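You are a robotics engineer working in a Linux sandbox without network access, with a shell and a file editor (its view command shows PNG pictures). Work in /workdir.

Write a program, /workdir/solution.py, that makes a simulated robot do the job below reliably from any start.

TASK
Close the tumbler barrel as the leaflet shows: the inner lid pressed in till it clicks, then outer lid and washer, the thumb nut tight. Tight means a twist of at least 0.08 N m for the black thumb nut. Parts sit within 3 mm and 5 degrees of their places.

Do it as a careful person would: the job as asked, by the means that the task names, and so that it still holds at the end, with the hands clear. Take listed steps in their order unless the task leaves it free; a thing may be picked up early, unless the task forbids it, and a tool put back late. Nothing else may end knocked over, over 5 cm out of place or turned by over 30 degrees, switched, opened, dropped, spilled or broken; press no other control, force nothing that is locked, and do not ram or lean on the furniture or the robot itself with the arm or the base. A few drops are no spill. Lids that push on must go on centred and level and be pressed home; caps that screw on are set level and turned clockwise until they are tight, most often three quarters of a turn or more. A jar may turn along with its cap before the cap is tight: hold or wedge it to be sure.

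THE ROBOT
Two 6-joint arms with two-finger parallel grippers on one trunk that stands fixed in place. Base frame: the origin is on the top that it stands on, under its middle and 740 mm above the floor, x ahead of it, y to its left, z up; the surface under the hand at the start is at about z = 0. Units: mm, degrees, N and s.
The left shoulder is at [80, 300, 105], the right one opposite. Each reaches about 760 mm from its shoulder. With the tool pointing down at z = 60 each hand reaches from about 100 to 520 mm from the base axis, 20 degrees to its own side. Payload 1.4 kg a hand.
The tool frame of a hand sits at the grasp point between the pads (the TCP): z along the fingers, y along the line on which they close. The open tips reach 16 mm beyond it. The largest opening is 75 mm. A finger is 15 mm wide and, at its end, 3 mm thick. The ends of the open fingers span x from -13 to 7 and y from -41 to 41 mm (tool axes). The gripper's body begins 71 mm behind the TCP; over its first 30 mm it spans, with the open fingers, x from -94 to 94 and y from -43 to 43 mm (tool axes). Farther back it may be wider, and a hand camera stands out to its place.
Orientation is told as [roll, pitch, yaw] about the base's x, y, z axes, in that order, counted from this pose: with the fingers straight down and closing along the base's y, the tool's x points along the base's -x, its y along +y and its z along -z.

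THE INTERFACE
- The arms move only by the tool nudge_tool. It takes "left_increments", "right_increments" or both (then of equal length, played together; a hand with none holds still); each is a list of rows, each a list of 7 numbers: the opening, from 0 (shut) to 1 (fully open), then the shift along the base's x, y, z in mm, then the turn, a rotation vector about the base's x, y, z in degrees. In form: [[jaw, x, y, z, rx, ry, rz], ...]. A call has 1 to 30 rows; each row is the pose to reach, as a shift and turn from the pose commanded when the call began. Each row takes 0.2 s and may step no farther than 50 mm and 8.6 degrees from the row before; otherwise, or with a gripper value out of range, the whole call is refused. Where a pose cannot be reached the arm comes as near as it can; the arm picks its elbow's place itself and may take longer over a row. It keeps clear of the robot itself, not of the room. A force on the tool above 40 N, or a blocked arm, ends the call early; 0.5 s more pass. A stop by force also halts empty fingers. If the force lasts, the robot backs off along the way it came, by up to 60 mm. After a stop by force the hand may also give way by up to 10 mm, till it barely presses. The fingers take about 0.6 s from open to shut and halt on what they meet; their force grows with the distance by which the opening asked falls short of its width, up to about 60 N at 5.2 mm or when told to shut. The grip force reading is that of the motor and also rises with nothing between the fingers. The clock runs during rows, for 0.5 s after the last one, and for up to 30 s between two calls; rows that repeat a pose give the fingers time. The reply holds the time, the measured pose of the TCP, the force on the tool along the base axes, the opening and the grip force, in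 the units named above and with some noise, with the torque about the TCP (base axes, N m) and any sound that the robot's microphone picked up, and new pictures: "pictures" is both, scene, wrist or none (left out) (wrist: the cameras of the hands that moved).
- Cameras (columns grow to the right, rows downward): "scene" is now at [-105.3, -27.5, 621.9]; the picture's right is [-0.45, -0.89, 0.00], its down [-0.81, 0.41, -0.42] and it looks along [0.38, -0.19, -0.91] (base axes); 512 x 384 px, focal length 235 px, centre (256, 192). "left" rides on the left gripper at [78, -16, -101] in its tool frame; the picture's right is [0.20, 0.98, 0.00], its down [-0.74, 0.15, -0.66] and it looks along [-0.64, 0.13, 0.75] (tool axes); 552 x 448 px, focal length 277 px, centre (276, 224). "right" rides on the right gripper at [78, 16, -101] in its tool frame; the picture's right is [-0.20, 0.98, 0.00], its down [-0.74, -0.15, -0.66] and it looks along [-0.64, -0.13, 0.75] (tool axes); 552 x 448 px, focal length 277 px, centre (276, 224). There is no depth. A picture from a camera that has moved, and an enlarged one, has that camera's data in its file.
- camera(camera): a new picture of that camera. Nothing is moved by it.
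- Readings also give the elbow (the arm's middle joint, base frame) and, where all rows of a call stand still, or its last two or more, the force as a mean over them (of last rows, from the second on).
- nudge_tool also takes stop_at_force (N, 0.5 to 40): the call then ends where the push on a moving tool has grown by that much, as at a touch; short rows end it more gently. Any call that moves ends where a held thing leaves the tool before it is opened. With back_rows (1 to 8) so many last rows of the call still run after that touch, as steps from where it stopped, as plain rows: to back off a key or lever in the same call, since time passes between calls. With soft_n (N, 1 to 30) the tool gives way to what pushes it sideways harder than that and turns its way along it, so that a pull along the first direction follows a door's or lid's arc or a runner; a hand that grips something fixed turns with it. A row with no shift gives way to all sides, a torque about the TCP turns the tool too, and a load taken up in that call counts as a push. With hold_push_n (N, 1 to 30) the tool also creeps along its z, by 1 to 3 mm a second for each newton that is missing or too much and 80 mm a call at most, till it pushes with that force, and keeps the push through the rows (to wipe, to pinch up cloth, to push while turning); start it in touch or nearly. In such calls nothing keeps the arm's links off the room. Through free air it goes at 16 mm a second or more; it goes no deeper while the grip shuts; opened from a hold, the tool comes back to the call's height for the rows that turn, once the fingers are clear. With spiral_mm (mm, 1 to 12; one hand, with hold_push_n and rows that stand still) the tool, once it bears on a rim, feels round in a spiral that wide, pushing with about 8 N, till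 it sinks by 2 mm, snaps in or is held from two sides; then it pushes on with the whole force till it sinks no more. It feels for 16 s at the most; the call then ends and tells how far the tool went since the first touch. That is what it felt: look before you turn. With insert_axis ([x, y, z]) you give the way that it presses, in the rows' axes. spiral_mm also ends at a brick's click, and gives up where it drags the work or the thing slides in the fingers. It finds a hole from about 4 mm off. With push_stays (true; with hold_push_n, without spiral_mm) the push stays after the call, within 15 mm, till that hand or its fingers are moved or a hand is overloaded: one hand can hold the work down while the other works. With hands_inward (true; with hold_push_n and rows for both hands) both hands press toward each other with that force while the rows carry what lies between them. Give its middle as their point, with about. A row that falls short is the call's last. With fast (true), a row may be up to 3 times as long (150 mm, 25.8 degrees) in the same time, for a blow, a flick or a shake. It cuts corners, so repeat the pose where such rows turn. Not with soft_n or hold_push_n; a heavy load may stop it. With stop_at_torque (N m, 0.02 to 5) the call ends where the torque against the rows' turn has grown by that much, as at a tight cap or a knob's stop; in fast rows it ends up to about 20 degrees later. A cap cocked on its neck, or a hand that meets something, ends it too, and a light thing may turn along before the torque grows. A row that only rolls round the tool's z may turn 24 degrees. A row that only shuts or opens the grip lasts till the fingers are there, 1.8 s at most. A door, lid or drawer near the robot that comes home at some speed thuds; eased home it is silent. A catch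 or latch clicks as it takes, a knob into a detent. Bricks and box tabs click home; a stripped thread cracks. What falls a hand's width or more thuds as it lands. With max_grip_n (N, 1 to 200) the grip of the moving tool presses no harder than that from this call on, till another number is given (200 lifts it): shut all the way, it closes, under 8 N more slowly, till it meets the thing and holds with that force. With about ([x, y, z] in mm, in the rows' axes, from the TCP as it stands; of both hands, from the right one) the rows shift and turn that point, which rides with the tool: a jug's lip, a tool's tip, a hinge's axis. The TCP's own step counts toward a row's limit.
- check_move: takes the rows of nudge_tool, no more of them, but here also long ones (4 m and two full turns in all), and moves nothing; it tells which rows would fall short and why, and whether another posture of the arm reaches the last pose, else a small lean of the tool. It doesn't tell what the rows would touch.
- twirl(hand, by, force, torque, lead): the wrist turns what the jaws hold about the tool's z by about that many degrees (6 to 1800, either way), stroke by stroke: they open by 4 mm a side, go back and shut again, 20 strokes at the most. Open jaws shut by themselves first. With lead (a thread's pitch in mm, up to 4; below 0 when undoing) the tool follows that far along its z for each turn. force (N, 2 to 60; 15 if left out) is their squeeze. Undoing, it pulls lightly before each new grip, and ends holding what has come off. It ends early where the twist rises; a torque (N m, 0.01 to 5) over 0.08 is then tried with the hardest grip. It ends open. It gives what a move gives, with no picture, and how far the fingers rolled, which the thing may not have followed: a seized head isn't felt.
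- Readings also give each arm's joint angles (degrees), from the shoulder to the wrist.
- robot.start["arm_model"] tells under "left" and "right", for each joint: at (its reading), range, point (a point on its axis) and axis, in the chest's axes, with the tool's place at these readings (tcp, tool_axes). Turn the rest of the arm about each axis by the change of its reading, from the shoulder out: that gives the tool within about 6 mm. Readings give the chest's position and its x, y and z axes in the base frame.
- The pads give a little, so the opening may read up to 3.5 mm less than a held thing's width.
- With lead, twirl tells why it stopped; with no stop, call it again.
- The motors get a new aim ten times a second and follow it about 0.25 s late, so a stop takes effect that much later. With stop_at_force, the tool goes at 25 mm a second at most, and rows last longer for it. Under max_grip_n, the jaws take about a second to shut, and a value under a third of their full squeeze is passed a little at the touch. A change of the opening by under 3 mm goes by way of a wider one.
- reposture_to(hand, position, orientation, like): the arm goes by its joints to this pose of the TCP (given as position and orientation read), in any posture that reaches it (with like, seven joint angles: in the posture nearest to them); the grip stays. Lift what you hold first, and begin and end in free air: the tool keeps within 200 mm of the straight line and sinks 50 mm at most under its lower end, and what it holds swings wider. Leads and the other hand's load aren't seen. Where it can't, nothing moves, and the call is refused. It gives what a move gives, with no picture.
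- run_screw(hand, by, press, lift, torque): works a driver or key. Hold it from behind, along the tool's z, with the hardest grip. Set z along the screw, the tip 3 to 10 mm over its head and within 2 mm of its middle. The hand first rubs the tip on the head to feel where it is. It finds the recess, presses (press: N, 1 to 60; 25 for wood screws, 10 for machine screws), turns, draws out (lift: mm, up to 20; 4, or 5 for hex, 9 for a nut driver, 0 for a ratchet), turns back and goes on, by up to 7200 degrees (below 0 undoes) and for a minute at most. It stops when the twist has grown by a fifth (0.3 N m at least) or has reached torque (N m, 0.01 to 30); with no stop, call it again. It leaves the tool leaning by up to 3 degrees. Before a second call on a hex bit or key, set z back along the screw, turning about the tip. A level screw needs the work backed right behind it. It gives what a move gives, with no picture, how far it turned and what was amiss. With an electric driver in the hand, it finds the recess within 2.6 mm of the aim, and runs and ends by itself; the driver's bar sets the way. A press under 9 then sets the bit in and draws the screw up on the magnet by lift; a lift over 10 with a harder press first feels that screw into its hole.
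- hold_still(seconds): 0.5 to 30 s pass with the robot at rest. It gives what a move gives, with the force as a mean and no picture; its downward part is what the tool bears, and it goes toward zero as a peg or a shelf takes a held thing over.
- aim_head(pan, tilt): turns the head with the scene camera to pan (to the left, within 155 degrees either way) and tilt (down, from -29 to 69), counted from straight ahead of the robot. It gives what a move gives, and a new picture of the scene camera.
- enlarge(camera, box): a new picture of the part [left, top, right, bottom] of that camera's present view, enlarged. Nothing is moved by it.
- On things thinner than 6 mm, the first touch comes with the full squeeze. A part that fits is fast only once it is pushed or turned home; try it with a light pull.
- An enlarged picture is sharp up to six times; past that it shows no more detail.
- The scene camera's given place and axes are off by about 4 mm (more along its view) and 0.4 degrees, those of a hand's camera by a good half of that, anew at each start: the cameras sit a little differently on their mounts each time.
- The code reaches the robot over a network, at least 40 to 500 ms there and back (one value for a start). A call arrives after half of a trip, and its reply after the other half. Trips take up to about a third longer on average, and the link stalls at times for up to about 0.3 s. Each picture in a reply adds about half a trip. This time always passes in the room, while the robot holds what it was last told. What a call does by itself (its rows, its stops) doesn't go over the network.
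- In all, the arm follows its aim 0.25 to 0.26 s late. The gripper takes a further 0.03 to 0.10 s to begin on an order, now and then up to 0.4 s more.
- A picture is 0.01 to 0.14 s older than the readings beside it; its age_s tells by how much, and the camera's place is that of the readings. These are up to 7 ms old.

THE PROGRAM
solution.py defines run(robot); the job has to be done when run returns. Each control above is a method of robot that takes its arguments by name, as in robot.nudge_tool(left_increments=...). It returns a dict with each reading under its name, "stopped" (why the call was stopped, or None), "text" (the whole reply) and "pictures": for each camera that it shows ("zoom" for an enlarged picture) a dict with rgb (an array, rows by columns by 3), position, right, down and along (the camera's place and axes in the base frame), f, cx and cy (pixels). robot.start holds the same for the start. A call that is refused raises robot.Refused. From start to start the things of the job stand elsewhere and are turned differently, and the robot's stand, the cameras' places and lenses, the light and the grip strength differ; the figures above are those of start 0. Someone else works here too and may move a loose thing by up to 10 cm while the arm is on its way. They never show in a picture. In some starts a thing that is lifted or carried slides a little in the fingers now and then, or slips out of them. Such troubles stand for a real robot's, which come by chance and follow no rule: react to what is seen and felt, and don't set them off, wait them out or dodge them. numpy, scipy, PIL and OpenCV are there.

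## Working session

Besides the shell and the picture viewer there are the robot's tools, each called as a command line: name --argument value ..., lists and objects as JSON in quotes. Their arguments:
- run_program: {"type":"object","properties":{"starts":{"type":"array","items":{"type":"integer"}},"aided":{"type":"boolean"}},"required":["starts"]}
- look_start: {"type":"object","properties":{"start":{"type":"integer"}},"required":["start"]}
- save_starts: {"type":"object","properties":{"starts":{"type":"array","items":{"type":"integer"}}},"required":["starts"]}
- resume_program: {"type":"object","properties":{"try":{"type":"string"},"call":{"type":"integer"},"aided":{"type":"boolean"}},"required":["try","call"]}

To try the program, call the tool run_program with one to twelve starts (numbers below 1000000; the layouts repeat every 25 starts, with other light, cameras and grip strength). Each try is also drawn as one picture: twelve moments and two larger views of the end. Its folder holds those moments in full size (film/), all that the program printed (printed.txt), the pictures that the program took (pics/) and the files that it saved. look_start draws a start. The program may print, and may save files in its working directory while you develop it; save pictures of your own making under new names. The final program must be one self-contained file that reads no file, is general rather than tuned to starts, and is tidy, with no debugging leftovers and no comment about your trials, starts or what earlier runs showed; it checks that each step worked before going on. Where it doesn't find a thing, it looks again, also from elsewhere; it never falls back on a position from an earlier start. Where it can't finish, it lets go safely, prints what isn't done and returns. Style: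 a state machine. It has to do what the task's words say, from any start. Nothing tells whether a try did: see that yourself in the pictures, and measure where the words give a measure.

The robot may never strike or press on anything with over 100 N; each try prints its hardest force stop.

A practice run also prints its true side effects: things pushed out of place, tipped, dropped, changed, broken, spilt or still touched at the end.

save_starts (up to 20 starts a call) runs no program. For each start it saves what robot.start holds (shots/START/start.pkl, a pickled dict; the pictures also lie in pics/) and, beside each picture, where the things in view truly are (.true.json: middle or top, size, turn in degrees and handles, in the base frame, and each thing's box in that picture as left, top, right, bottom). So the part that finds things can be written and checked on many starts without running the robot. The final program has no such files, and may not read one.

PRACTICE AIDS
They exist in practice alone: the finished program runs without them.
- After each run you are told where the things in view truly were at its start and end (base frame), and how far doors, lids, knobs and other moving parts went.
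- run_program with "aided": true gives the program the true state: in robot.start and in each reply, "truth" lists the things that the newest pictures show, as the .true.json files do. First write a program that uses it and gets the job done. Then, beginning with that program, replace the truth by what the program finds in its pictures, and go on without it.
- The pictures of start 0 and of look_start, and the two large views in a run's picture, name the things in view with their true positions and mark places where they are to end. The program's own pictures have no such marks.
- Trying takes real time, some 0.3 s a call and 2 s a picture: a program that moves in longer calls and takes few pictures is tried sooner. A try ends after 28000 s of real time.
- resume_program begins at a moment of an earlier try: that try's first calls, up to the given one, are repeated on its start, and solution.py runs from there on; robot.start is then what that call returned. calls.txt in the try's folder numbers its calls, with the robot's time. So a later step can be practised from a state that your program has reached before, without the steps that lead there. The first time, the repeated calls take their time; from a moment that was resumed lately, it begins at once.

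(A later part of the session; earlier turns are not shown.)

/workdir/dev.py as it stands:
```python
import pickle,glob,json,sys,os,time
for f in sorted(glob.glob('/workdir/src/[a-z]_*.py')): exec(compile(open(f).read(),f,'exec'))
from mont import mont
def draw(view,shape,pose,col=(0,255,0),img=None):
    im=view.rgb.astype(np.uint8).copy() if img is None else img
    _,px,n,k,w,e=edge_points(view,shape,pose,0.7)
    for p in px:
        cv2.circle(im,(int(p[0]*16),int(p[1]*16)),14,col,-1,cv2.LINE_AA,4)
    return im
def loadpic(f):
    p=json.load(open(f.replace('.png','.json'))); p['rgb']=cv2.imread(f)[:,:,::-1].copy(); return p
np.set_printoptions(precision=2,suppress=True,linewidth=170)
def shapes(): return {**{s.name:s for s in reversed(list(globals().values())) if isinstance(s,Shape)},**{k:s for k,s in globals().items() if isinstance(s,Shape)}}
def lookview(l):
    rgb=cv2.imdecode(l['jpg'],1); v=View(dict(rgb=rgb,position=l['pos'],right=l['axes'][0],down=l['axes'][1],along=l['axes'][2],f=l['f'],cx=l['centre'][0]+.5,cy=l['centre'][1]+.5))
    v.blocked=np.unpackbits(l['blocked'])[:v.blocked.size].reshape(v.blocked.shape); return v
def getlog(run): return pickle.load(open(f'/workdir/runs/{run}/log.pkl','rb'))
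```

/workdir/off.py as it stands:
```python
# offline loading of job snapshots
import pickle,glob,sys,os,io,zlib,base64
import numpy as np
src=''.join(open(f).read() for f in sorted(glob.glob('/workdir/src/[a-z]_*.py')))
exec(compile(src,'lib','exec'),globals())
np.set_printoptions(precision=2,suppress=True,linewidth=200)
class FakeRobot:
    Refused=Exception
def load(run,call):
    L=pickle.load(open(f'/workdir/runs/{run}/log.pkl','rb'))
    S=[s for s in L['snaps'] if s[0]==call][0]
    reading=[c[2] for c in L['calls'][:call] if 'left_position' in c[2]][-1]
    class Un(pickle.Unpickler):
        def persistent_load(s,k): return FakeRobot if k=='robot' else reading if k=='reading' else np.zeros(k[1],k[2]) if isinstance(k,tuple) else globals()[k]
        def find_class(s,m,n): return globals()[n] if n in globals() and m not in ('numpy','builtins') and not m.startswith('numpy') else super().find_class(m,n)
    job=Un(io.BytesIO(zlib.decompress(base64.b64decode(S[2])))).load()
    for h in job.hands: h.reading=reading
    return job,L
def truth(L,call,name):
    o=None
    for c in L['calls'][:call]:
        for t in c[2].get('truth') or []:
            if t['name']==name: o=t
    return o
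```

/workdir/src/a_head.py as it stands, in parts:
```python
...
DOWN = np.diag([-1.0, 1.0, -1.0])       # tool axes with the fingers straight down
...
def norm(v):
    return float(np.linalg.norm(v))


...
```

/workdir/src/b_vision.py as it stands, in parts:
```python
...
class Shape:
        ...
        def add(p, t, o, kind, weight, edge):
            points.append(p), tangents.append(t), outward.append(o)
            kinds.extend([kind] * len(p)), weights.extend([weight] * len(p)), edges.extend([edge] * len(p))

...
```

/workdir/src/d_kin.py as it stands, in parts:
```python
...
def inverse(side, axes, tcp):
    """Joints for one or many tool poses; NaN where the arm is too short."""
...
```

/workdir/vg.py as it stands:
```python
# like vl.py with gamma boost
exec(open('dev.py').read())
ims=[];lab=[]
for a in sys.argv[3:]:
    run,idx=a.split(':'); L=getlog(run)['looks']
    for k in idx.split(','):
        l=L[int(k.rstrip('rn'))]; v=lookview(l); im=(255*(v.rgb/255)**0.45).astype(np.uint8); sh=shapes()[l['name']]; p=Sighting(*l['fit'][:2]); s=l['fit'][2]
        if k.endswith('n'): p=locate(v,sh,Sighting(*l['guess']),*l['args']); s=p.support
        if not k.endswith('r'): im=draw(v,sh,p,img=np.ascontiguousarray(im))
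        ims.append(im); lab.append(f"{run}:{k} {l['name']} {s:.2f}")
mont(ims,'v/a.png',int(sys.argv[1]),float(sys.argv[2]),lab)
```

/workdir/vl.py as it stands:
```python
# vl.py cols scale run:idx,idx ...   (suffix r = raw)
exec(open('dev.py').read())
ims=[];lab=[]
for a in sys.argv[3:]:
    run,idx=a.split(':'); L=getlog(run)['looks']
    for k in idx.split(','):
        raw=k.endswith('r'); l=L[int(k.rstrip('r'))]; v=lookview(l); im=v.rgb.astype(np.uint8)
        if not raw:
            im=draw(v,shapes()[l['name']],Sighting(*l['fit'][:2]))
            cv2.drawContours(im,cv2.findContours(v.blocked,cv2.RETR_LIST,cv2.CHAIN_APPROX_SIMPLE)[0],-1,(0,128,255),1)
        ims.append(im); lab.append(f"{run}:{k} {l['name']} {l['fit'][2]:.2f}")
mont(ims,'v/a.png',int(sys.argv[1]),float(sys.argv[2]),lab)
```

View /workdir/v/a.png

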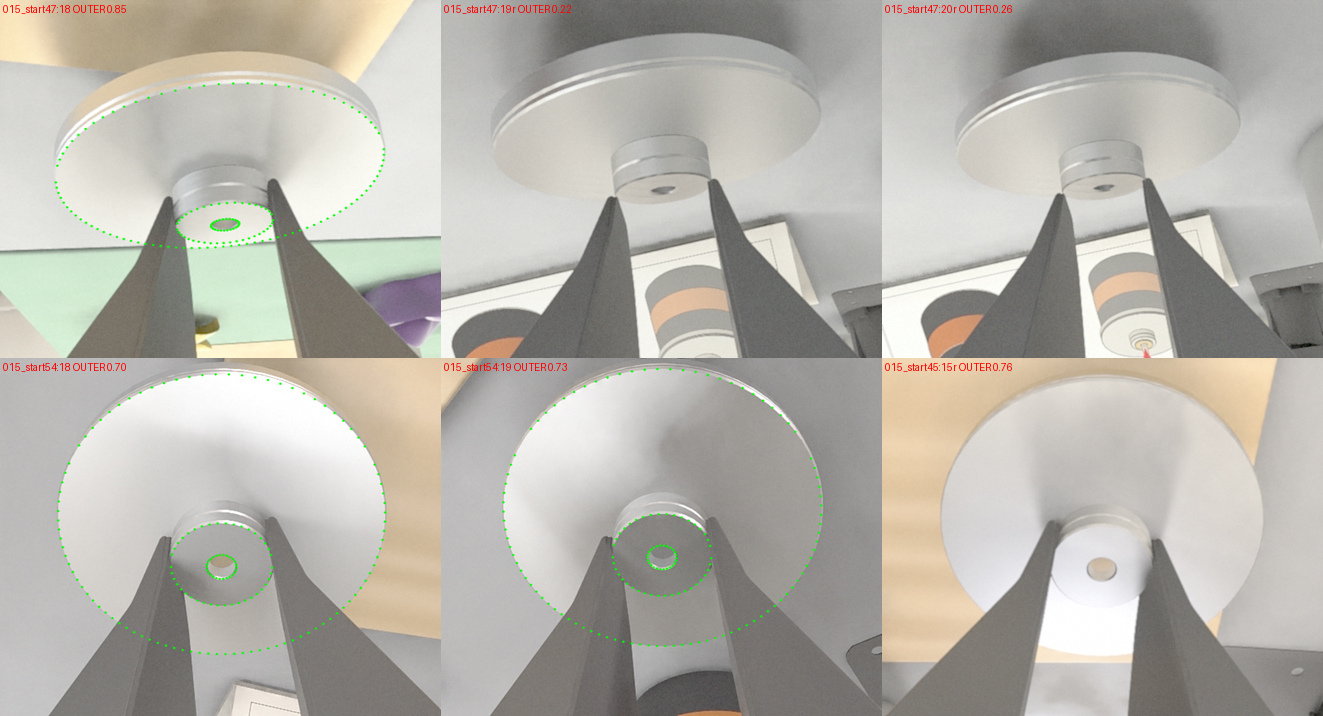

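```bash
cd /workdir; cat > t21.py <<'E'
from off import *
for run,call,side in (('015_start54',121,'left'),('015_start47',95,'right'),('015_start40',92,'right')):
    L=pickle.load(open(f'runs/{run}/log.pkl','rb'))
    C=L['calls']
    prev=[c[2] for c in C[:call-1] if 'left_position' in c[2]][-1]
    n,k,r=C[call-1]
    print(run,'from',prev[side+'_position'],prev[side+'_orientation'],'to',r[side+'_position'],r[side+'_orientation'],r[side+'_grip_width'],r.get('heard'))
    print(np.array(k[side+'_increments'])[:12,1:].round(0))
    last=None
    for i,c in enumerate(C[call-3:call+25]):
        for t in c[2].get('truth') or []:
            if t['name']=='outer lid' and (t['centre'],t['tilt'])!=last: last=(t['centre'],t['tilt']); print(i+call-2,t['centre'],t['tilt'],t['foot_top_z'])
    print(truth(L,call+20,'tumbler barrel')['centre'])
E
python3 t21.py; sed -n 42,62p runs/015_start45/log.txt | cut -c1-170
```

```text
015_start54 from [101.2, 69.4, 63.2] [-2.7, -1.2, -78.0] to [158.9, 134.6, 151.4] [-6.2, -3.1, -20.1] 0.0 None
[[10.  6. 11. -0.  0.  7.]
 [19. 12. 23. -1.  0. 15.]
 [27. 20. 34. -1.  1. 22.]
 [35. 27. 45. -2.  1. 29.]
 [42. 35. 56. -2.  1. 36.]
 [48. 44. 66. -3.  1. 43.]
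 [53. 53. 76. -3.  1. 51.]
 [57. 62. 86. -4.  2. 58.]
 [57. 62. 86. -4.  2. 58.]]
119 [109.0, 73.0, 45.0] 0 [35.0, 55.0]
121 [193.0, 76.0, 10.0] 180 [0.0, 19.0]
[175.0, 212.0, 40.0]
015_start47 from [262.6, -331.5, 304.2] [-27.5, -21.6, 55.9] to [222.8, -170.1, 199.4] [3.9, -24.1, 6.9] 0.0 None
[[   1.   22.  -16.    5.    2.   -5.]
 [  -1.   45.  -32.   10.    4.   -9.]
 [  -4.   68.  -47.   14.    6.  -14.]
 [ -10.   91.  -62.   17.    8.  -19.]
 [ -17.  114.  -77.   21.   10.  -24.]
 [ -27.  137.  -91.   23.   12.  -29.]
 [ -38.  158. -106.   26.   14.  -35.]
 [ -51.  178. -120.   28.   15.  -40.]
 [ -64.  197. -134.   31.   16.  -45.]
 [ -79.  213. -148.   33.   17.  -51.]
 [ -79.  213. -148.   33.   17.  -51.]]
93 [268.0, -340.0, 270.0] 29 [230.0, 309.0]
95 [346.0, -165.0, 10.0] 179 [-1.0, 21.0]
96 [346.0, -165.0, 10.0] 180 [0.0, 19.0]
[179.0, -205.0, 40.0]
015_start40 from [292.2, -274.2, 33.3] [-0.3, 1.9, 6.6] to [292.7, -274.8, 64.4] [-0.3, 2.1, 6.4] 0.0 None
[[ 0.  0. 12.  0. -0. -0.]
 [ 0.  0. 23.  0. -0. -0.]
 [ 0.  0. 35.  0. -0. -0.]
 [ 0.  0. 35.  0. -0. -0.]]
90 [293.0, -273.0, 19.0] 0 [9.0, 28.0]
91 [293.0, -274.0, 19.0] 0 [9.0, 28.0]
92 [295.0, -270.0, 19.0] 0 [9.0, 28.0]
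117 [294.0, -270.0, 50.0] 0 [40.0, 59.0]
[90.0, -127.0, 40.0]
[85]  look 19 OUTER foot [-0.06  0.05 31.34] off [-0.46 -0.03  0.94] tilt 0.6 sup 0.69 seen 0.85 at [190.23 235.55 122.57]
[85] == insert outer lid left t=145
[86]  look 20 WITH_INNER foot [ -2.3    6.87 153.53] off [ 1.22  1.49 -0.02] tilt 0.0 sup 0.43 seen 0.33 at [193.5  238.59   0.24]
[93] lowered, left -0.2 tcp [193.93 238.86 130.21] roll -2 F [-0.4 -1.6  0.3] M [0.04 0.03 0.01] w 25.8
[95] sunk, left 21.6 tcp [193.61 237.88 127.94] roll -1 F [ 0.4 -0.1  4.5] M [-0.01  0.02 -0.01] w 25.8
[96]  look 21 OUTER foot [-0.04  0.02 31.31] off [ 0.03 -0.02 -0.03] tilt 0.2 sup 0.73 seen 0.85 at [193.57 238.12  96.63]
[96] == let_go outer lid left t=158
[100] == inspect outer lid left t=164
[101]  look 22 WITH_OUTER foot [  1.9   -1.29 142.48] off [2.03 0.37 1.86] tilt 1.8 sup 0.41 seen 0.96 at [192.27 238.05  -1.61]
[102]  look 23 OUTER foot [-3.69 -2.31 58.92] off [-3.76 -1.18 -7.71] tilt 5.1 sup 0.29 seen 0.93 at [196.47 233.73  81.94]
[102] SITS outer lid False [ 3.16 -3.36  8.61] tilt 5.2 sup 0.29
[102] TROUBLE the outer lid does not sit where it belongs
[102] == recover outer lid left t=164
[102] == search_barrel outer lid left t=164
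[105]  look 24 WITH_OUTER foot [ 10.1  -18.96 148.18] off [ 0.72 -0.92  2.07] tilt 1.0 sup 0.43 seen 0.99 at [193.51 237.63  -1.91]
[106]  look 25 WITH_INNER foot [ 10.07 -18.86 147.78] off [ 0.27 -0.1   0.98] tilt 0.1 sup 0.34 seen 1.00 at [193.58 237.59  -1.51]
[106] TROUBLE the barrel is not where it was
[106] == recover outer lid left t=171
[106] == survey outer lid left t=171
[114]  look 26 WITH_INNER foot [197.97 237.2   -6.44] off [ 1.77  1.43 -4.45] tilt 0.2 sup 0.49 seen 1.00 at [197.97 237.2   -6.44]
[115]  look 27 WITH_INNER foot [ 133.88 -480.44    1.39] off [ 2.77 -0.37 -1.88] tilt 0.0 sup 0.12 seen 0.51 at [ 133.88 -480.44    1.39]
```

```bash
cd /workdir; cat > t22.py <<'E'
from off import *
for z in (20,60,90,115,130,150,180):
    print(z,[ (r,int(np.nan_to_num(inverse('left',DOWN,np.array([60.+r,300,z]))[3],nan=-99))) for r in (100,120,142,160,190,220,260,300,350,400,450,480)])
E
python3 t22.py; grep -n "err\|TROUBLE" runs/015_start42/log.txt | cut -c1-200; for f in runs/015_*/log.txt; do grep "err" $f | tail -1 | sed 's/.*err//'; done
```

```text
20 [(100, 57), (120, 54), (142, 52), (160, 51), (190, 50), (220, 50), (260, 52), (300, 54), (350, 59), (400, 66), (450, 79), (480, -99)]
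60 [(100, 67), (120, 65), (142, 63), (160, 62), (190, 60), (220, 60), (260, 61), (300, 63), (350, 67), (400, 75), (450, 91), (480, -99)]
90 [(100, 74), (120, 72), (142, 70), (160, 69), (190, 67), (220, 67), (260, 67), (300, 69), (350, 74), (400, 82), (450, -99), (480, -99)]
115 [(100, 80), (120, 78), (142, 76), (160, 75), (190, 73), (220, 73), (260, 73), (300, 75), (350, 79), (400, 88), (450, -99), (480, -99)]
130 [(100, 83), (120, 81), (142, 79), (160, 78), (190, 77), (220, 76), (260, 76), (300, 78), (350, 83), (400, 93), (450, -99), (480, -99)]
150 [(100, 88), (120, 86), (142, 84), (160, 83), (190, 81), (220, 81), (260, 81), (300, 83), (350, 88), (400, 101), (450, -99), (480, -99)]
180 [(100, 94), (120, 92), (142, 90), (160, 89), (190, 88), (220, 87), (260, 88), (300, 90), (350, 97), (400, -99), (450, -99), (480, -99)]
7:[17] tilt 0 aside None err [ 0.08  0.37 -0.73 -6.35 -0.22 -1.21 -1.71  0.03  1.24 -2.96]
9:[17] tilt 20 aside [110. 110.   0.] err [ 0.08  0.37 -0.73 -6.35 -0.22 -1.21 -1.71  0.03  1.24 -2.96]
20:[41] tilt 0 aside None err [-0.09  0.45  0.05 -7.09 -0.31  0.38 -1.68  1.59 -0.17 -2.98]
43:[83] TROUBLE the outer lid cannot be brought to the barrel
48:[90] TROUBLE the outer lid cannot be brought to the barrel
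 [ 0.01 -0.66  0.81 -1.87  0.28 -1.09 -1.67 -1.36 -3.57  0.68]
 [ -2.17   5.58  19.27 -13.24  -3.48  -5.08   1.65 -29.88  30.96  -5.45]
 [-0.09  0.45  0.05 -7.09 -0.31  0.38 -1.68  1.59 -0.17 -2.98]
 [-0.27 -0.43 -0.08 -1.77  0.67 -1.08  0.05 -0.9  -1.59 -1.4 ]
 [ 0.09  1.18  0.19  2.61  1.02 -0.82 -1.67 -0.52  3.08 -2.36]
 [ 0.73 -0.18  0.89  2.44 -2.   -1.39 -1.22 -5.67 -0.3   0.36]
 [ 0.1   0.27 -0.33 -0.73  0.86 -0.19 -2.03 -4.45 -9.42 -1.94]
 [-0.06 -0.37  0.02  2.03 -1.16 -0.44 -1.82 -4.94  0.84 -1.16]
 [-0.4   0.36 -0.05  0.59  2.94  0.28 -1.16  0.06 12.24 -3.49]
 [ 0.27 -0.16  0.33 -1.2  -0.91  0.01 -1.6  -0.93 -1.42 -0.93]
 [ 0.1   0.22  0.1   0.72  0.01  3.99 -1.45 -2.7   3.86 -0.07]
 [ 0.41  0.27  0.28  3.77 -1.38 -1.28 -1.19 -0.81  3.81 -1.44]
```

```bash
cd /workdir; grep -n "insert thumb" runs/015_start44/log.txt; awk '/== carry thumb/{f=1} f{print; n++} n>62{exit}' runs/015_start44/log.txt | cut -c1-150; sed -n 24,45p runs/015_start41/log.txt | cut -c1-150
```

```text
107:[235] == insert thumb nut right t=297
133:[320] == insert thumb nut right t=385
[230] == carry thumb nut right t=288
[232]  look 45 NUT foot [-1.31 -0.38 19.72] off [ 0.13 -0.02 -0.05] tilt 0.6 sup 0.85 seen 0.72 at [ 284.16 -146.39  114.29]
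[233]  look 46 WITH_OUTER foot [ 14.62  47.88 133.91] off [0.49 1.8  0.15] tilt 0.3 sup 0.86 seen 0.97 at [279.01 -97.39  -0.58]
[235]  look 47 NUT foot [-1.57 -0.42 20.04] off [-0.27 -0.04  0.32] tilt 0.2 sup 0.86 seen 0.72 at [291.52 -91.5  124.85]
[235] == insert thumb nut right t=297
[236]  look 48 WITH_OUTER foot [ 14.23  -5.4  145.13] off [-0.5  -0.3  -0.71] tilt 0.3 sup 0.84 seen 0.88 at [279.11 -97.8   -0.57]
[237]  look 49 STUD_TIP foot [12.23 -3.19 33.31] off [-0.68 -0.69 -0.  ] tilt 0.0 sup 0.46 seen 1.00 at [279.39 -98.09 111.29]
[244] lowered, left 6.7 tcp [276.88 -98.1  130.08] roll -19 F [3.7 2.8 4.9] M [ 0.02 -0.03 -0.02] w 25.8
[245] sunk, left 15.6 tcp [276.78 -98.4  129.96] roll -19 F [ 0.7 -0.1  4.7] M [ 0.03 -0.09 -0.02] w 25.8
[246]  look 50 NUT foot [-1.15 -0.32 19.53] off [ 0.43  0.1  -0.51] tilt 0.2 sup 0.85 seen 0.72 at [278.13 -97.92 110.44]
[261] lowered, left 7.3 tcp [275.57 -98.28 130.14] roll -20 F [1.6 1.8 3.3] M [-0.04  0.02 -0.02] w 25.8
[262] sunk, left 16.1 tcp [275.57 -98.38 129.92] roll -20 F [1.5 1.2 5.5] M [ 0.03 -0.07  0.  ] w 25.8
[263]  look 51 NUT foot [-1.16 -0.33 19.56] off [-0.01 -0.    0.02] tilt 0.1 sup 0.85 seen 0.72 at [276.87 -97.96 110.37]
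[278] lowered, left 7.2 tcp [277.59 -97.6  130.1 ] roll -20 F [2.9 1.6 3.6] M [-0.03  0.01  0.01] w 25.8
[279] sunk, left 16.1 tcp [277.99 -98.22 129.93] roll -19 F [-2.  -0.9  3.5] M [ 0.05 -0.17  0.02] w 25.8
[280]  look 52 NUT foot [-1.37 -0.37 19.8 ] off [-0.21 -0.04  0.24] tilt 0.1 sup 0.85 seen 0.72 at [279.51 -97.77 110.14]
[291] lowered, left 6.8 tcp [275.96 -97.17 129.87] roll -20 F [1.7 1.9 4.2] M [ 0.   -0.04 -0.02] w 25.8
[292] sunk, left 15.6 tcp [276.07 -97.37 129.76] roll -20 F [-1.4 -1.1  5.2] M [ 0.05 -0.16 -0.04] w 25.8
[293]  look 53 NUT foot [-1.28 -0.34 19.7 ] off [ 0.09  0.03 -0.1 ] tilt 0.0 sup 0.86 seen 0.72 at [277.55 -96.87 110.08]
[304] lowered, left 7.1 tcp [277.39 -99.32 130.1 ] roll -19 F [2.4 2.  4.8] M [-0.05  0.   -0.08] w 25.8
[305] sunk, left 16.0 tcp [277.29 -99.42 129.97] roll -19 F [-0.1 -0.4  4.5] M [ 0.08 -0.1   0.  ] w 25.8
[306]  look 54 NUT foot [-1.46 -0.42 19.91] off [-0.18 -0.08  0.21] tilt 0.2 sup 0.84 seen 0.72 at [278.82 -99.06 110.06]
[308] TROUBLE the thumb nut does not go in
[308] == recover thumb nut right t=372
[309] == survey thumb nut right t=374
[315] {'barrel': [279.0, -98.0, -1.0]} [ 487.8  -149.9     7.35]
[315] == carry thumb nut right t=377
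[317]  look 55 NUT foot [-1.47 -0.39 19.92] off [-0.01  0.03  0.01] tilt 0.1 sup 0.84 seen 0.72 at [268.77 -71.07 127.21]
[318]  look 56 WITH_OUTER foot [ -4.53 -30.76 146.57] off [-1.33  0.74 -1.19] tilt 0.6 sup 0.91 seen 0.85 at [279.71 -96.75  -0.03]
[320]  look 57 NUT foot [-1.61 -0.44 20.07] off [-0.13 -0.05  0.15] tilt 0.3 sup 0.86 seen 0.72 at [290.98 -93.95 124.09]
[320] == insert thumb nut right t=385
[321]  look 58 WITH_OUTER foot [ 12.08  -4.15 144.43] off [-0.4  -1.13 -0.45] tilt 0.3 sup 0.86 seen 0.87 at [279.71 -98.61  -0.48]
[322]  look 59 STUD_TIP foot [10.35 -2.21 32.77] off [-0.63 -0.36  0.  ] tilt 0.0 sup 0.47 seen 1.00 at [280.18 -98.94 111.21]
[333] lowered, left 6.3 tcp [277.84 -99.08 129.61] roll -19 F [3.4 2.9 5.5] M [-0.07  0.03  0.04] w 25.8
[334] sunk, left 15.1 tcp [277.95 -99.38 129.42] roll -19 F [-0.1 -0.1  5.8] M [ 0.01 -0.01 -0.01] w 25.8
[335]  look 60 NUT foot [-1.23 -0.35 19.64] off [ 0.37  0.09 -0.43] tilt 0.2 sup 0.84 seen 0.72 at [279.29 -98.97 109.79]
[346] lowered, left 7.0 tcp [275.63 -99.65 129.79] roll -20 F [2.1 0.9 6.5] M [ 0.   -0.09 -0.03] w 25.8
[347] sunk, left 15.9 tcp [275.31 -99.34 129.78] roll -20 F [6.4 3.8 8.6] M [-0.01  0.06  0.05] w 25.8
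[348]  look 61 NUT foot [-1.14 -0.31 19.55] off [ 0.09  0.04 -0.09] tilt 0.2 sup 0.85 seen 0.71 at [276.54 -99.   110.24]
[359] lowered, left -1.4 tcp [279.84 -99.25 121.32] roll -19 F [0.7 2.  0.8] M [-0.11 -0.03  0.  ] w 25.8
[361] sunk, left 5.3 tcp [279.13 -98.4  119.09] roll -20 F [1.2 0.4 4.5] M [-0.18 -0.09  0.04] w 25.8
[362]  look 62 NUT foot [-0.75 -0.29 19.12] off [ 0.4   0.01 -0.43] tilt 1.6 sup 0.70 seen 0.71 at [280.   -98.24  99.97]
[362] == screw thumb nut right t=428
[365] wheel 18>132 at 131 tcp [281.62 -97.05 120.63] roll 83 F [1.6 2.8 0.2] M [-0.07  0.02 -0.03] w 42.2
[366]  look 63 NUT foot [ 0.02  1.48 19.65] off [ 0.61 -0.54 -0.82] tilt 0.1 sup 0.73 seen 1.00 at [280.41 -98.03 100.99]
[372] wheel 132>-48 at -48 tcp [280.39 -98.81 118.18] roll -80 F [2.2 1.2 6.5] M [-0.08 -0.01  0.06] w 26.2
[372] ([280.0, -95.0, 108.0], 168.0, 0, [101.0, 115.0]) ([280.0, -95.0, 40.0], -171.0) 160.0 113.0
[375] wheel -48>132 at 132 tcp [279.37 -98.42 120.22] roll 83 F [0.5 2.2 1. ] M [-0.02  0.   -0.01] w 39.1
[376]  look 64 NUT foot [ 0.09 -1.02 20.22] off [ 0.57 -1.06  1.26] tilt 0.1 sup 0.73 seen 1.00 at [280.21 -97.85 100.  ]
[381] wheel 132>-48 at -47 tcp [280.15 -97.86 118.32] roll -80 F [2.1 0.7 8.6] M [-0.03  0.02  0.06] w 26.2
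[381] ([280.0, -95.0, 107.0], -11.0, 0, [100.0, 114.0]) ([280.0, -95.0, 40.0], -171.0) 160.0 113.0
[384] wheel -47>133 at 133 tcp [280.51 -98.45 119.96] roll 85 F [5.1 5.7 2. ] M [-0.08  0.04 -0.1 ] w 39.1
[385]  look 65 NUT foot [-0.59 -0.45 20.1 ] off [ 0.58 -0.54  0.32] tilt 0.1 sup 0.76 seen 1.00 at [280.43 -97.77  99.85]
[397] wheel 133>-47 at -46 tcp [280.4  -98.61 116.68] roll -79 F [1.5 0.4 7.5] M [ 0.02 -0.07  0.04] w 26.2
[397] ([280.0, -95.0, 107.0], 169.0, 0, [100.0, 114.0]) ([280.0, -95.0, 40.0], -171.0) 160.0 113.0
[400] wheel -47>133 at 133 tcp [280.09 -98.73 118.8 ] roll 84 F [ 0.6 -0.9 -1.3] M [ 0.   -0.06  0.05] w 39.1
[401]  look 66 NUT foot [-0.78 -0.19 19.7 ] off [0.47 0.5  0.43] tilt 0.2 sup 0.79 seen 1.00 at [279.67 -98.2   99.09]
[407] wheel 133>-47 at -46 tcp [281.06 -99.14 116.38] roll -79 F [1.7 1.4 6. ] M [0.02 0.   0.04] w 25.8
[407] ([280.0, -95.0, 106.0], -11.0, 0, [99.0, 113.0]) ([280.0, -95.0, 40.0], -171.0) 160.0 113.0
[410] wheel -46>134 at 133 tcp [279.37 -96.31 118.75] roll 84 F [1.7 0.4 0.8] M [-0.1  -0.01 -0.02] w 39.9
[411]  look 67 NUT foot [ 0.87  0.72 20.16] off [ 0.09 -0.01  0.41] tilt 0.1 sup 0.84 seen 1.00 at [279.44 -97.48  98.6 ]
[415] wheel 134>-46 at -46 tcp [280.66 -98.64 116.22] roll -79 F [1.9 0.5 7.6] M [ 0.08 -0.18 -0.01] w 26.2
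[415] ([280.0, -95.0, 106.0], 170.0, 0, [99.0, 113.0]) ([280.0, -95.0, 40.0], -171.0) 160.0 113.0
[51]  look 11 INNER foot [ 0.59  0.07 22.79] off [ 0.01 -0.   -0.05] tilt 0.0 sup 0.69 seen 0.79 at [213.45 173.63  67.33]
[51] == press inner lid left t=75
[53] HEARD snap
[53] == let_go inner lid left t=77
[57] == inspect inner lid left t=83
[58]  look 12 WITH_INNER foot [  1.78   2.27 142.47] off [1.06 0.25 0.44] tilt 0.3 sup 0.95 seen 0.98 at [212.15 174.14  -0.97]
[59]  look 13 INNER foot [ 1.82  1.76 74.47] off [0.13 0.3  1.07] tilt 0.2 sup 0.75 seen 0.98 at [212.37 173.8   67.03]
[59] SITS inner lid True [ 0.49 -0.19 -0.09] tilt 0.2 sup 0.75
[59] == choose outer lid left t=83
[65]  look 14 OUTER foot [-14.93 -56.32  80.33] off [-14.35 -56.66   3.85] tilt 4.8 sup 0.85 seen 0.93 at [ 262.65 -259.42    1.63]
[67]  look 15 WITH_INNER foot [ 46.96   7.46 172.8 ] off [ 38.75   6.57 -17.21] tilt 4.1 sup 0.09 seen 0.79 at [192.95 135.25   2.28]
[69]  look 16 OUTER foot [-29.9  -20.65  76.38] off [-40.7    1.33   9.89] tilt 1.7 sup 0.82 seen 1.00 at [ 236.78 -274.33    0.5 ]
[72]  look 17 WITH_INNER foot [ -7.04 -19.22 170.47] off [-8.58  5.77 -2.25] tilt 3.6 sup 0.08 seen 1.00 at [202.84 169.61   2.81]
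[75]  look 18 OUTER foot [ 31.84 -13.21  78.18] off [23.5  -4.88  7.64] tilt 19.1 sup 0.14 seen 0.80 at [ 232.03 -236.25   28.4 ]
[77]  look 19 WITH_INNER foot [-60.58  19.96 131.07] off [-12.73   7.31   1.37] tilt 3.9 sup 0.13 seen 0.89 at [226.17 178.45  -0.39]
[79]  look 20 NUT foot [17.25 -9.85 30.17] off [ -6.87  13.85 -23.28] tilt 36.6 sup 0.32 seen 1.00 at [256.6   44.71  23.75]
[81]  look 21 WASHER foot [-34.57 -23.15  46.96] off [0. 0. 0.] tilt 0.0 sup 0.00 seen 1.00 at [131.29 -57.54  17.  ]
[83]  look 22 NUT foot [ 52.89   2.69 -18.98] off [ 56.1  -11.94 -85.32] tilt 40.8 sup 0.31 seen 0.67 at [218.05  19.88  83.6 ]
[85]  look 23 WASHER foot [ 31.94 -12.95  30.89] off [19.28  9.91 -8.72] tilt 1.9 sup 0.08 seen 0.84 at [140.96 -38.59  26.65]
[87]  look 24 NUT foot [  5.81 -19.64 100.79] off [0. 0. 0.] tilt 0.0 sup 0.00 seen 1.00 at [273.1   47.9    1.41]
[90]  look 25 WASHER foot [  8.86 -26.23  68.34] off [0. 0. 0.] tilt 0.0 sup 0.00 seen 1.00 at [131.29 -57.54  17.  ]
[90] TROUBLE the right hand's camera does not find the parts
```

```bash
cd /workdir; grep -n "look" runs/015_start47/log.txt | sed -n 29,50p | cut -c1-150; grep -n "look" runs/015_start54/log.txt | sed -n 28,44p | cut -c1-150
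```

```text
61:[102]  look 28 OUTER foot [-1.27 43.53 27.67] off [14.86 26.05 -7.22] tilt 38.9 sup 0.25 seen 0.59 at [ 155.92 -226.6   112.9 ]
62:[103]  look 29 OUTER foot [-14.3   16.52  96.37] off [ 1.25 -1.12 37.5 ] tilt 34.9 sup 0.46 seen 0.99 at [ 175.71 -202.5    44.72]
64:[111]  look 30 OUTER foot [ 360.36 -170.69  -24.18] off [ 11.17  -2.84 -11.66] tilt 12.6 sup 0.54 seen 1.00 at [ 360.36 -170.69  -24.18]
65:[112]  look 31 OUTER foot [ 194.86 -217.82    8.43] off [ 26.7  -17.37   3.83] tilt 9.1 sup 0.50 seen 1.00 at [ 194.86 -217.82    8.43]
66:[113]  look 32 OUTER foot [ 94.98 313.54   9.44] off [ -3.03 -17.44   5.78] tilt 19.6 sup 0.73 seen 0.21 at [ 94.98 313.54   9.44]
67:[114]  look 33 NUT foot [ 552.69 -580.33   -3.4 ] off [ 8.97 -4.91 -8.26] tilt 10.3 sup 0.57 seen 0.53 at [ 552.69 -580.33   -3.4 ]
68:[115]  look 34 WASHER foot [ 411.34 -198.34   29.41] off [-5.61  1.63  8.14] tilt 9.1 sup 0.69 seen 1.00 at [ 411.34 -198.34   29.41]
69:[121]  look 35 OUTER foot [ 358.23 -169.8   -24.27] off [ 16.28  -3.87 -25.35] tilt 8.0 sup 0.56 seen 1.00 at [ 358.23 -169.8   -24.27]
74:[124]  look 36 OUTER foot [-9.39 -1.32 75.85] off [-8.83 -3.08 10.69] tilt 6.3 sup 0.53 seen 0.97 at [ 345.23 -162.51   -2.3 ]
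78:[132]  look 37 OUTER foot [ 350.86 -168.45  -14.18] off [-0.75 -0.18 -1.06] tilt 3.5 sup 0.54 seen 1.00 at [ 350.86 -168.45  -14.18]
79:[133]  look 38 OUTER foot [ 194.21 -218.07    9.36] off [ 23.28 -18.14   6.1 ] tilt 8.2 sup 0.51 seen 1.00 at [ 194.21 -218.07    9.36]
80:[134]  look 39 OUTER foot [ 94.19 311.06  11.59] off [ -4.1  -19.94   8.05] tilt 21.1 sup 0.66 seen 0.22 at [ 94.19 311.06  11.59]
81:[135]  look 40 NUT foot [ 550.85 -571.01    3.46] off [ 2.    1.94 -1.41] tilt 12.1 sup 0.54 seen 0.54 at [ 550.85 -571.01    3.46]
82:[136]  look 41 NUT foot [126.89 320.37   5.19] off [0.51 0.24 0.41] tilt 2.7 sup 0.41 seen 0.67 at [126.89 320.37   5.19]
83:[137]  look 42 NUT foot [ 128.88 -317.15    4.84] off [ 0.46 -0.01  0.87] tilt 3.0 sup 0.49 seen 0.49 at [ 128.88 -317.15    4.84]
84:[138]  look 43 WASHER foot [ 410.95 -198.32   29.86] off [-6.05  1.62  8.12] tilt 6.2 sup 0.70 seen 1.00 at [ 410.95 -198.32   29.86]
85:[144]  look 44 OUTER foot [ 349.02 -168.35  -14.41] off [  7.3   -2.47 -15.79] tilt 3.6 sup 0.51 seen 1.00 at [ 349.02 -168.35  -14.41]
86:[145]  look 45 OUTER foot [  65.33 -228.87   14.3 ] off [ 1.19 14.43 10.36] tilt 34.0 sup 0.26 seen 0.35 at [  65.33 -228.87   14.3 ]
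87:[146]  look 46 OUTER foot [  93.31 -286.89   22.06] off [-7.94 45.24 17.99] tilt 56.8 sup 0.60 seen 0.20 at [  93.31 -286.89   22.06]
88:[152]  look 47 OUTER foot [ 348.02 -166.77   -8.08] off [ 3.03 -2.16 -9.38] tilt 3.2 sup 0.52 seen 1.00 at [ 348.02 -166.77   -8.08]
89:[153]  look 48 OUTER foot [ 197.37 -219.7     7.37] off [ 27.18 -19.89   2.11] tilt 8.7 sup 0.46 seen 1.00 at [ 197.37 -219.7     7.37]
90:[154]  look 49 OUTER foot [ 102.45 -325.37    7.19] off [-3.12 12.21  3.49] tilt 15.5 sup 0.59 seen 0.21 at [ 102.45 -325.37    7.19]
63:[129]  look 27 OUTER foot [-22.8   14.69 128.81] off [-23.69   7.82  68.68] tilt 3.2 sup 0.56 seen 1.00 at [173.05 191.09  16.  ]
65:[137]  look 28 OUTER foot [211.12  91.27 -18.64] off [ 19.86   7.76 -29.82] tilt 56.4 sup 0.62 seen 1.00 at [211.12  91.27 -18.64]
70:[140]  look 29 OUTER foot [-17.91  -8.58  94.1 ] off [-2.87 -7.2  26.53] tilt 16.1 sup 0.25 seen 0.98 at [204.6   85.33   9.32]
74:[148]  look 30 OUTER foot [211.09  91.27 -18.59] off [ 19.39   7.52 -28.83] tilt 56.3 sup 0.61 seen 1.00 at [211.09  91.27 -18.59]
79:[151]  look 31 OUTER foot [-22.36  -9.56  97.76] off [-5.43 -8.03 30.62] tilt 15.1 sup 0.27 seen 0.96 at [209.05  85.2    7.18]
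83:[159]  look 32 OUTER foot [211.07  91.28 -18.55] off [ 19.62   7.67 -29.3 ] tilt 56.4 sup 0.62 seen 1.00 at [211.07  91.28 -18.55]
84:[160]  look 33 OUTER foot [193.51 237.78   6.31] off [21.91 23.38  2.75] tilt 7.5 sup 0.44 seen 1.00 at [193.51 237.78   6.31]
85:[161]  look 34 OUTER foot [ 144.95 -372.67  -58.35] off [ 38.97 -40.31 -62.76] tilt 31.9 sup 0.58 seen 0.24 at [ 144.95 -372.67  -58.35]
86:[167]  look 35 OUTER foot [210.57  93.75 -21.88] off [  9.12   3.27 -15.62] tilt 1.5 sup 0.72 seen 1.00 at [210.57  93.75 -21.88]
91:[170]  look 36 OUTER foot [-3.17 -9.16 70.12] off [-6.94 -6.77  5.12] tilt 4.0 sup 0.53 seen 0.97 at [197.    79.21  -5.12]
95:[178]  look 37 OUTER foot [210.77  91.15 -17.95] off [ 19.2    6.8  -28.81] tilt 56.4 sup 0.62 seen 1.00 at [210.77  91.15 -17.95]
96:[179]  look 38 OUTER foot [ 359.9  -483.41    4.2 ] off [-6.54  3.35  0.82] tilt 16.2 sup 0.34 seen 1.00 at [ 359.9  -483.41    4.2 ]
97:[180]  look 39 OUTER foot [207.72 250.35  -1.48] off [-2.77 -5.72 -5.72] tilt 7.0 sup 0.49 seen 1.00 at [207.72 250.35  -1.48]
98:[186]  look 40 OUTER foot [210.43  93.8  -21.47] off [  9.83   4.02 -17.13] tilt 1.2 sup 0.72 seen 1.00 at [210.43  93.8  -21.47]
103:[189]  look 41 OUTER foot [-3.16 -5.61 73.75] off [-7.42 -6.5   6.04] tilt 3.7 sup 0.50 seen 0.97 at [197.53  79.08  -6.07]
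107:[197]  look 42 OUTER foot [ 354.75 -480.41   -3.58] off [ 8.77 11.23 -4.87] tilt 6.5 sup 0.37 seen 1.00 at [ 354.75 -480.41   -3.58]
108:[198]  look 43 OUTER foot [ 106.48 -321.66    4.77] off [ 1.21 12.   -0.13] tilt 30.6 sup 0.62 seen 0.23 at [ 106.48 -321.66    4.77]
```

```bash
cd /workdir; python3 vg.py 3 0.85 015_start47:36r,37r 015_start54:29r,36r,35r,41r
```

```text
(no output)
```

View /workdir/v/a.png

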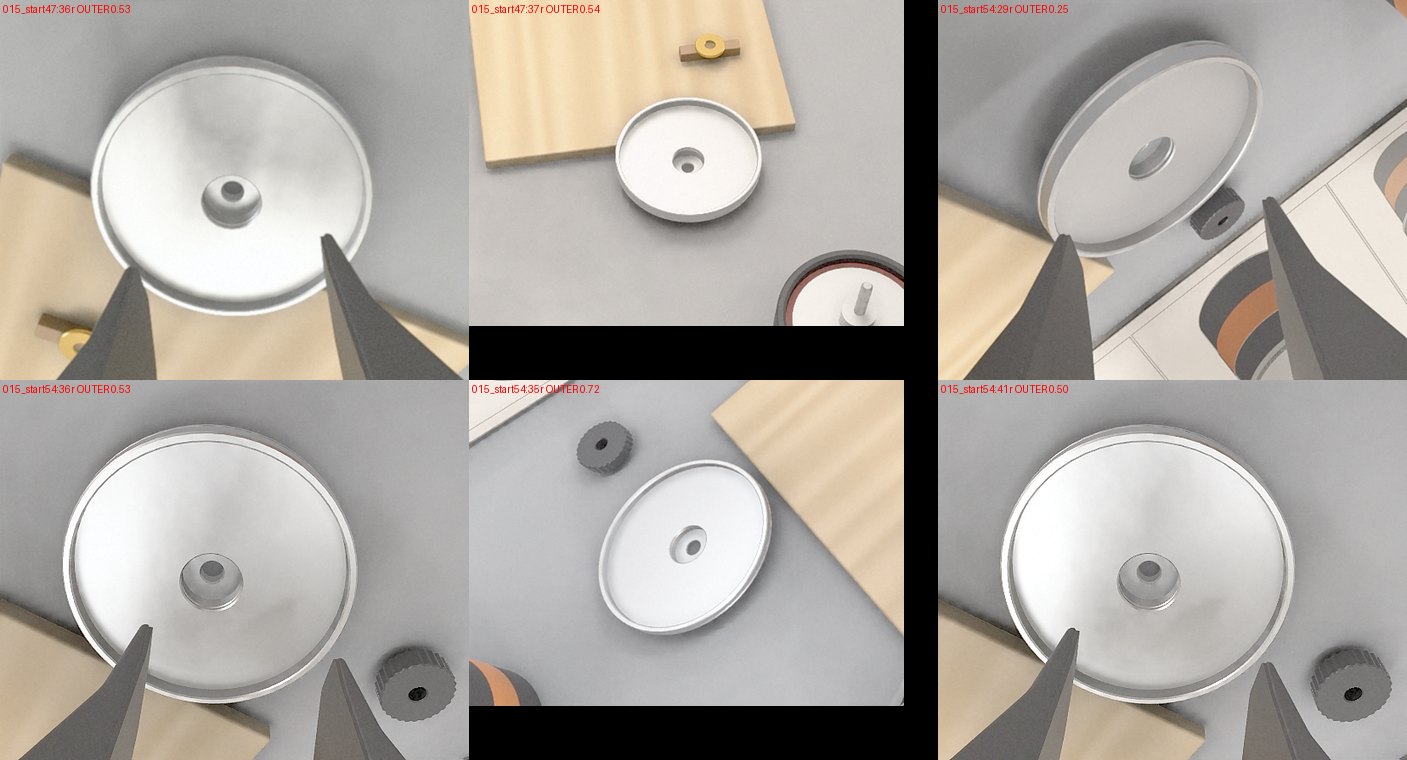

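```bash
cd /workdir; for f in runs/014_*/log.txt runs/015_*/log.txt; do if grep -q "== screw" $f; then echo $f; grep -E "^\[[0-9]+\] \(\[|wheel.*w 2" $f | grep -v PROBE | tail -6 | cut -c1-130; fi; done 2>&1 | awk '/wheel/{printf "%s %s %s %s M=%s%s%s |", $2,$3,$4,$5,$(NF-4),$(NF-3),$(NF-2); next} /^runs/{print ""; print; next} {print $5,$7,"B",$(NF-2),"I",$(NF-1),"O",$NF}'
```

```text
runs/014_start11/log.txt
wheel 160>-20 at -19 M=[0.230.0.07] |-92.0, [96.0, B -43.0) I -177.0 O 23.0
wheel 160>-20 at -7 M=[-0.010.02-0.05] |101.0, [95.0, B -43.0) I -178.0 O 23.0
wheel 31>-19 at 31 M=[-0.04-0.040.03] |102.0, [95.0, B -42.0) I -178.0 O 23.0

runs/014_start13/log.txt
wheel 180>0 at 176 M=0.11-0.18-0.02] |38.0, [95.0, B 125.0) I 127.0 O -52.0
wheel 175>125 at 134 M=-0.040.] |28.0, [95.0, B 123.0) I 117.0 O -54.0
wheel 134>84 at 134 M=0.-0.02-0.02] |28.0, [95.0, B 123.0) I 117.0 O -54.0

runs/014_start21/log.txt
wheel 111>-69 at -67 M=0.06-0.020.19] |-67.0, [95.0, B -173.0) I -31.0 O -29.0
wheel 110>-70 at 95 M=-0.010.] |-83.0, [95.0, B 178.0) I -41.0 O -38.0
wheel 95>45 at 94 M=0.03-0.030.02] |-83.0, [95.0, B 179.0) I -42.0 O -38.0

runs/014_start3/log.txt
wheel 169>-11 at -10 M=[-0.160.010.15] |27.0, [95.0, B -115.0) I -174.0 O 19.0
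wheel 174>-6 at 163 M=[-0.08-0.130.01] |20.0, [95.0, B -115.0) I -174.0 O 19.0
wheel 163>113 at 163 M=[0.090.020.01] |19.0, [95.0, B -115.0) I -174.0 O 20.0

runs/014_start9/log.txt
wheel 151>-29 at -29 M=[-0.08-0.030.09] |-170.0, [96.0, B 153.0) I -147.0 O -78.0
wheel 154>-26 at -13 M=[0.020.160.01] |23.0, [95.0, B 153.0) I -148.0 O -78.0
wheel 22>-28 at 22 M=[-0.050.010.06] |23.0, [95.0, B 154.0) I -148.0 O -78.0

runs/015_start40/log.txt
wheel 167>-13 at -12 M=[0.040.10.03] |131.0, [96.0, B 67.0) I 71.0 O 149.0
wheel 168>-12 at -4 M=[-0.06-0.01-0.14] |-40.0, [95.0, B 66.0) I 69.0 O 148.0
wheel 40>-10 at 31 M=[-0.050.08-0.01] |-41.0, [95.0, B 66.0) I 69.0 O 148.0

runs/015_start44/log.txt
wheel 130>-50 at -49 M=[-0.09-0.020.13] |-12.0, [95.0, B -171.0) I 159.0 O 113.0
wheel 131>-49 at 122 M=[-0.040.04-0.07] |-19.0, [95.0, B -171.0) I 158.0 O 113.0
wheel 122>72 at 121 M=[-0.02-0.090.02] |-20.0, [95.0, B -171.0) I 158.0 O 113.0

runs/015_start55/log.txt
wheel 165>-15 at -15 M=[-0.27-0.050.11] |167.0, [96.0, B 106.0) I 83.0 O 140.0
wheel 162>-18 at -6 M=[-0.08-0.010.04] |-4.0, [95.0, B 106.0) I 82.0 O 140.0
wheel 35>-15 at 33 M=[-0.070.0.04] |-4.0, [95.0, B 106.0) I 82.0 O 140.0

runs/015_start56/log.txt
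wheel 166>-14 at -14 M=[-0.090.110.04] |133.0, [96.0, B -169.0) I 136.0 O -35.0
wheel 166>-14 at -6 M=[-0.11-0.05-0.03] |-41.0, [95.0, B -169.0) I 136.0 O -35.0
wheel 38>-12 at 34 M=[-0.10.0.02] |-41.0, [95.0, B -169.0) I 136.0 O -35.0

runs/015_start60/log.txt
wheel 170>-10 at -9 M=[-0.120.060.06] |-79.0, [96.0, B -89.0) I -1.0 O 77.0
wheel 174>-6 at 2 M=[-0.050.140.03] |111.0, [95.0, B -88.0) I 0.0 O 78.0
wheel 43>-7 at 39 M=[-0.12-0.060.02] |111.0, [95.0, B -88.0) I 0.0 O 78.0
```

```bash
cd /workdir; sed -n 33,42p runs/015_start45/log.txt | cut -c1-150; cat > t23.py <<'E'
from off import *
N={'OUTER':'outer lid','INNER':'inner lid','NUT':'black thumb nut','WASHER':'brass washer','BARREL':'tumbler barrel','WITH_INNER':'tumbler barrel','WITH_OUTER':'tumbler barrel'}
R={}
for f in sorted(glob.glob('runs/01[45]_*/log.pkl')):
    L=pickle.load(open(f,'rb'))
    for l in L['looks']:
        if l['pos'][2]>400:
            t=truth(L,l['call'],N[l['name']])
            if t and t['tilt']<90:
                ok=norm((l['fit'][0]-t['centre'])[:2])<16
                if ok or l['fit'][2]>.5 and l['fit'][3]>.45: R.setdefault((l['name'],ok),set()).add(f"{l['fit'][2]:.2f}/{l['fit'][3]:.1f}")
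for k in sorted(R): print(k,' '.join(sorted(R[k])))
E
python3 t23.py
```

```text
[67] == pick outer lid left t=113
[70]  look 13 OUTER foot [ 0.45  0.95 67.77] off [ 0.15 -0.05  0.02] tilt 0.7 sup 0.71 seen 0.97 at [ 186.88 -142.85    9.07]
[72]  look 14 OUTER foot [ 0.19 -0.48 39.82] off [-0.06 -0.46  0.66] tilt 0.7 sup 0.78 seen 0.91 at [ 186.96 -141.87    8.74]
[75] lowered, left -1.0 tcp [ 185.86 -141.72   33.4 ] roll -105 F [-1.  -0.3  1.7] M [0.06 0.01 0.02] w 47.9
[79]  look 15 OUTER foot [-0.57  0.29 24.81] off [-1.8   0.03  0.8 ] tilt 0.4 sup 0.76 seen 0.84 at [ 185.71 -143.54   45.21]
[79] == carry outer lid left t=133
[81]  look 16 OUTER foot [ 0.33  0.13 30.49] off [ 0.89 -0.15  5.68] tilt 0.7 sup 0.55 seen 0.85 at [144.8  170.79 117.58]
[82]  look 17 OUTER foot [ 0.4   0.08 30.4 ] off [ 0.96 -0.21  5.59] tilt 0.7 sup 0.56 seen 0.85 at [144.73 170.83 117.68]
[83]  look 18 WITH_INNER foot [ 28.89 101.18 127.73] off [ 0.77 -1.93  0.31] tilt 0.8 sup 0.69 seen 0.92 at [192.51 236.63  -0.19]
[85]  look 19 OUTER foot [-0.06  0.05 31.34] off [-0.46 -0.03  0.94] tilt 0.6 sup 0.69 seen 0.85 at [190.23 235.55 122.57]
('NUT', False) 0.53/0.6 0.54/0.5 0.55/0.5 0.57/0.5 0.59/0.5
('NUT', True) 0.66/1.0
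('OUTER', True) 0.73/1.0
('WASHER', False) 0.50/1.0 0.51/0.6 0.52/1.0 0.53/0.5 0.53/0.7 0.53/1.0 0.54/1.0 0.56/0.9 0.58/0.8 0.59/0.5 0.60/0.8 0.60/1.0 0.62/1.0 0.63/0.5 0.63/0.9 0.63/1.0 0.64/1.0 0.65/1.0 0.67/1.0 0.68/1.0 0.69/1.0 0.70/1.0
('WASHER', True) 0.44/1.0 0.45/1.0 0.62/1.0 0.68/1.0 0.69/1.0 0.73/1.0
('WITH_INNER', True) 0.40/1.0 0.41/1.0 0.48/1.0 0.49/1.0 0.52/1.0
('WITH_OUTER', True) 0.68/1.0 0.69/1.0 0.70/1.0
```

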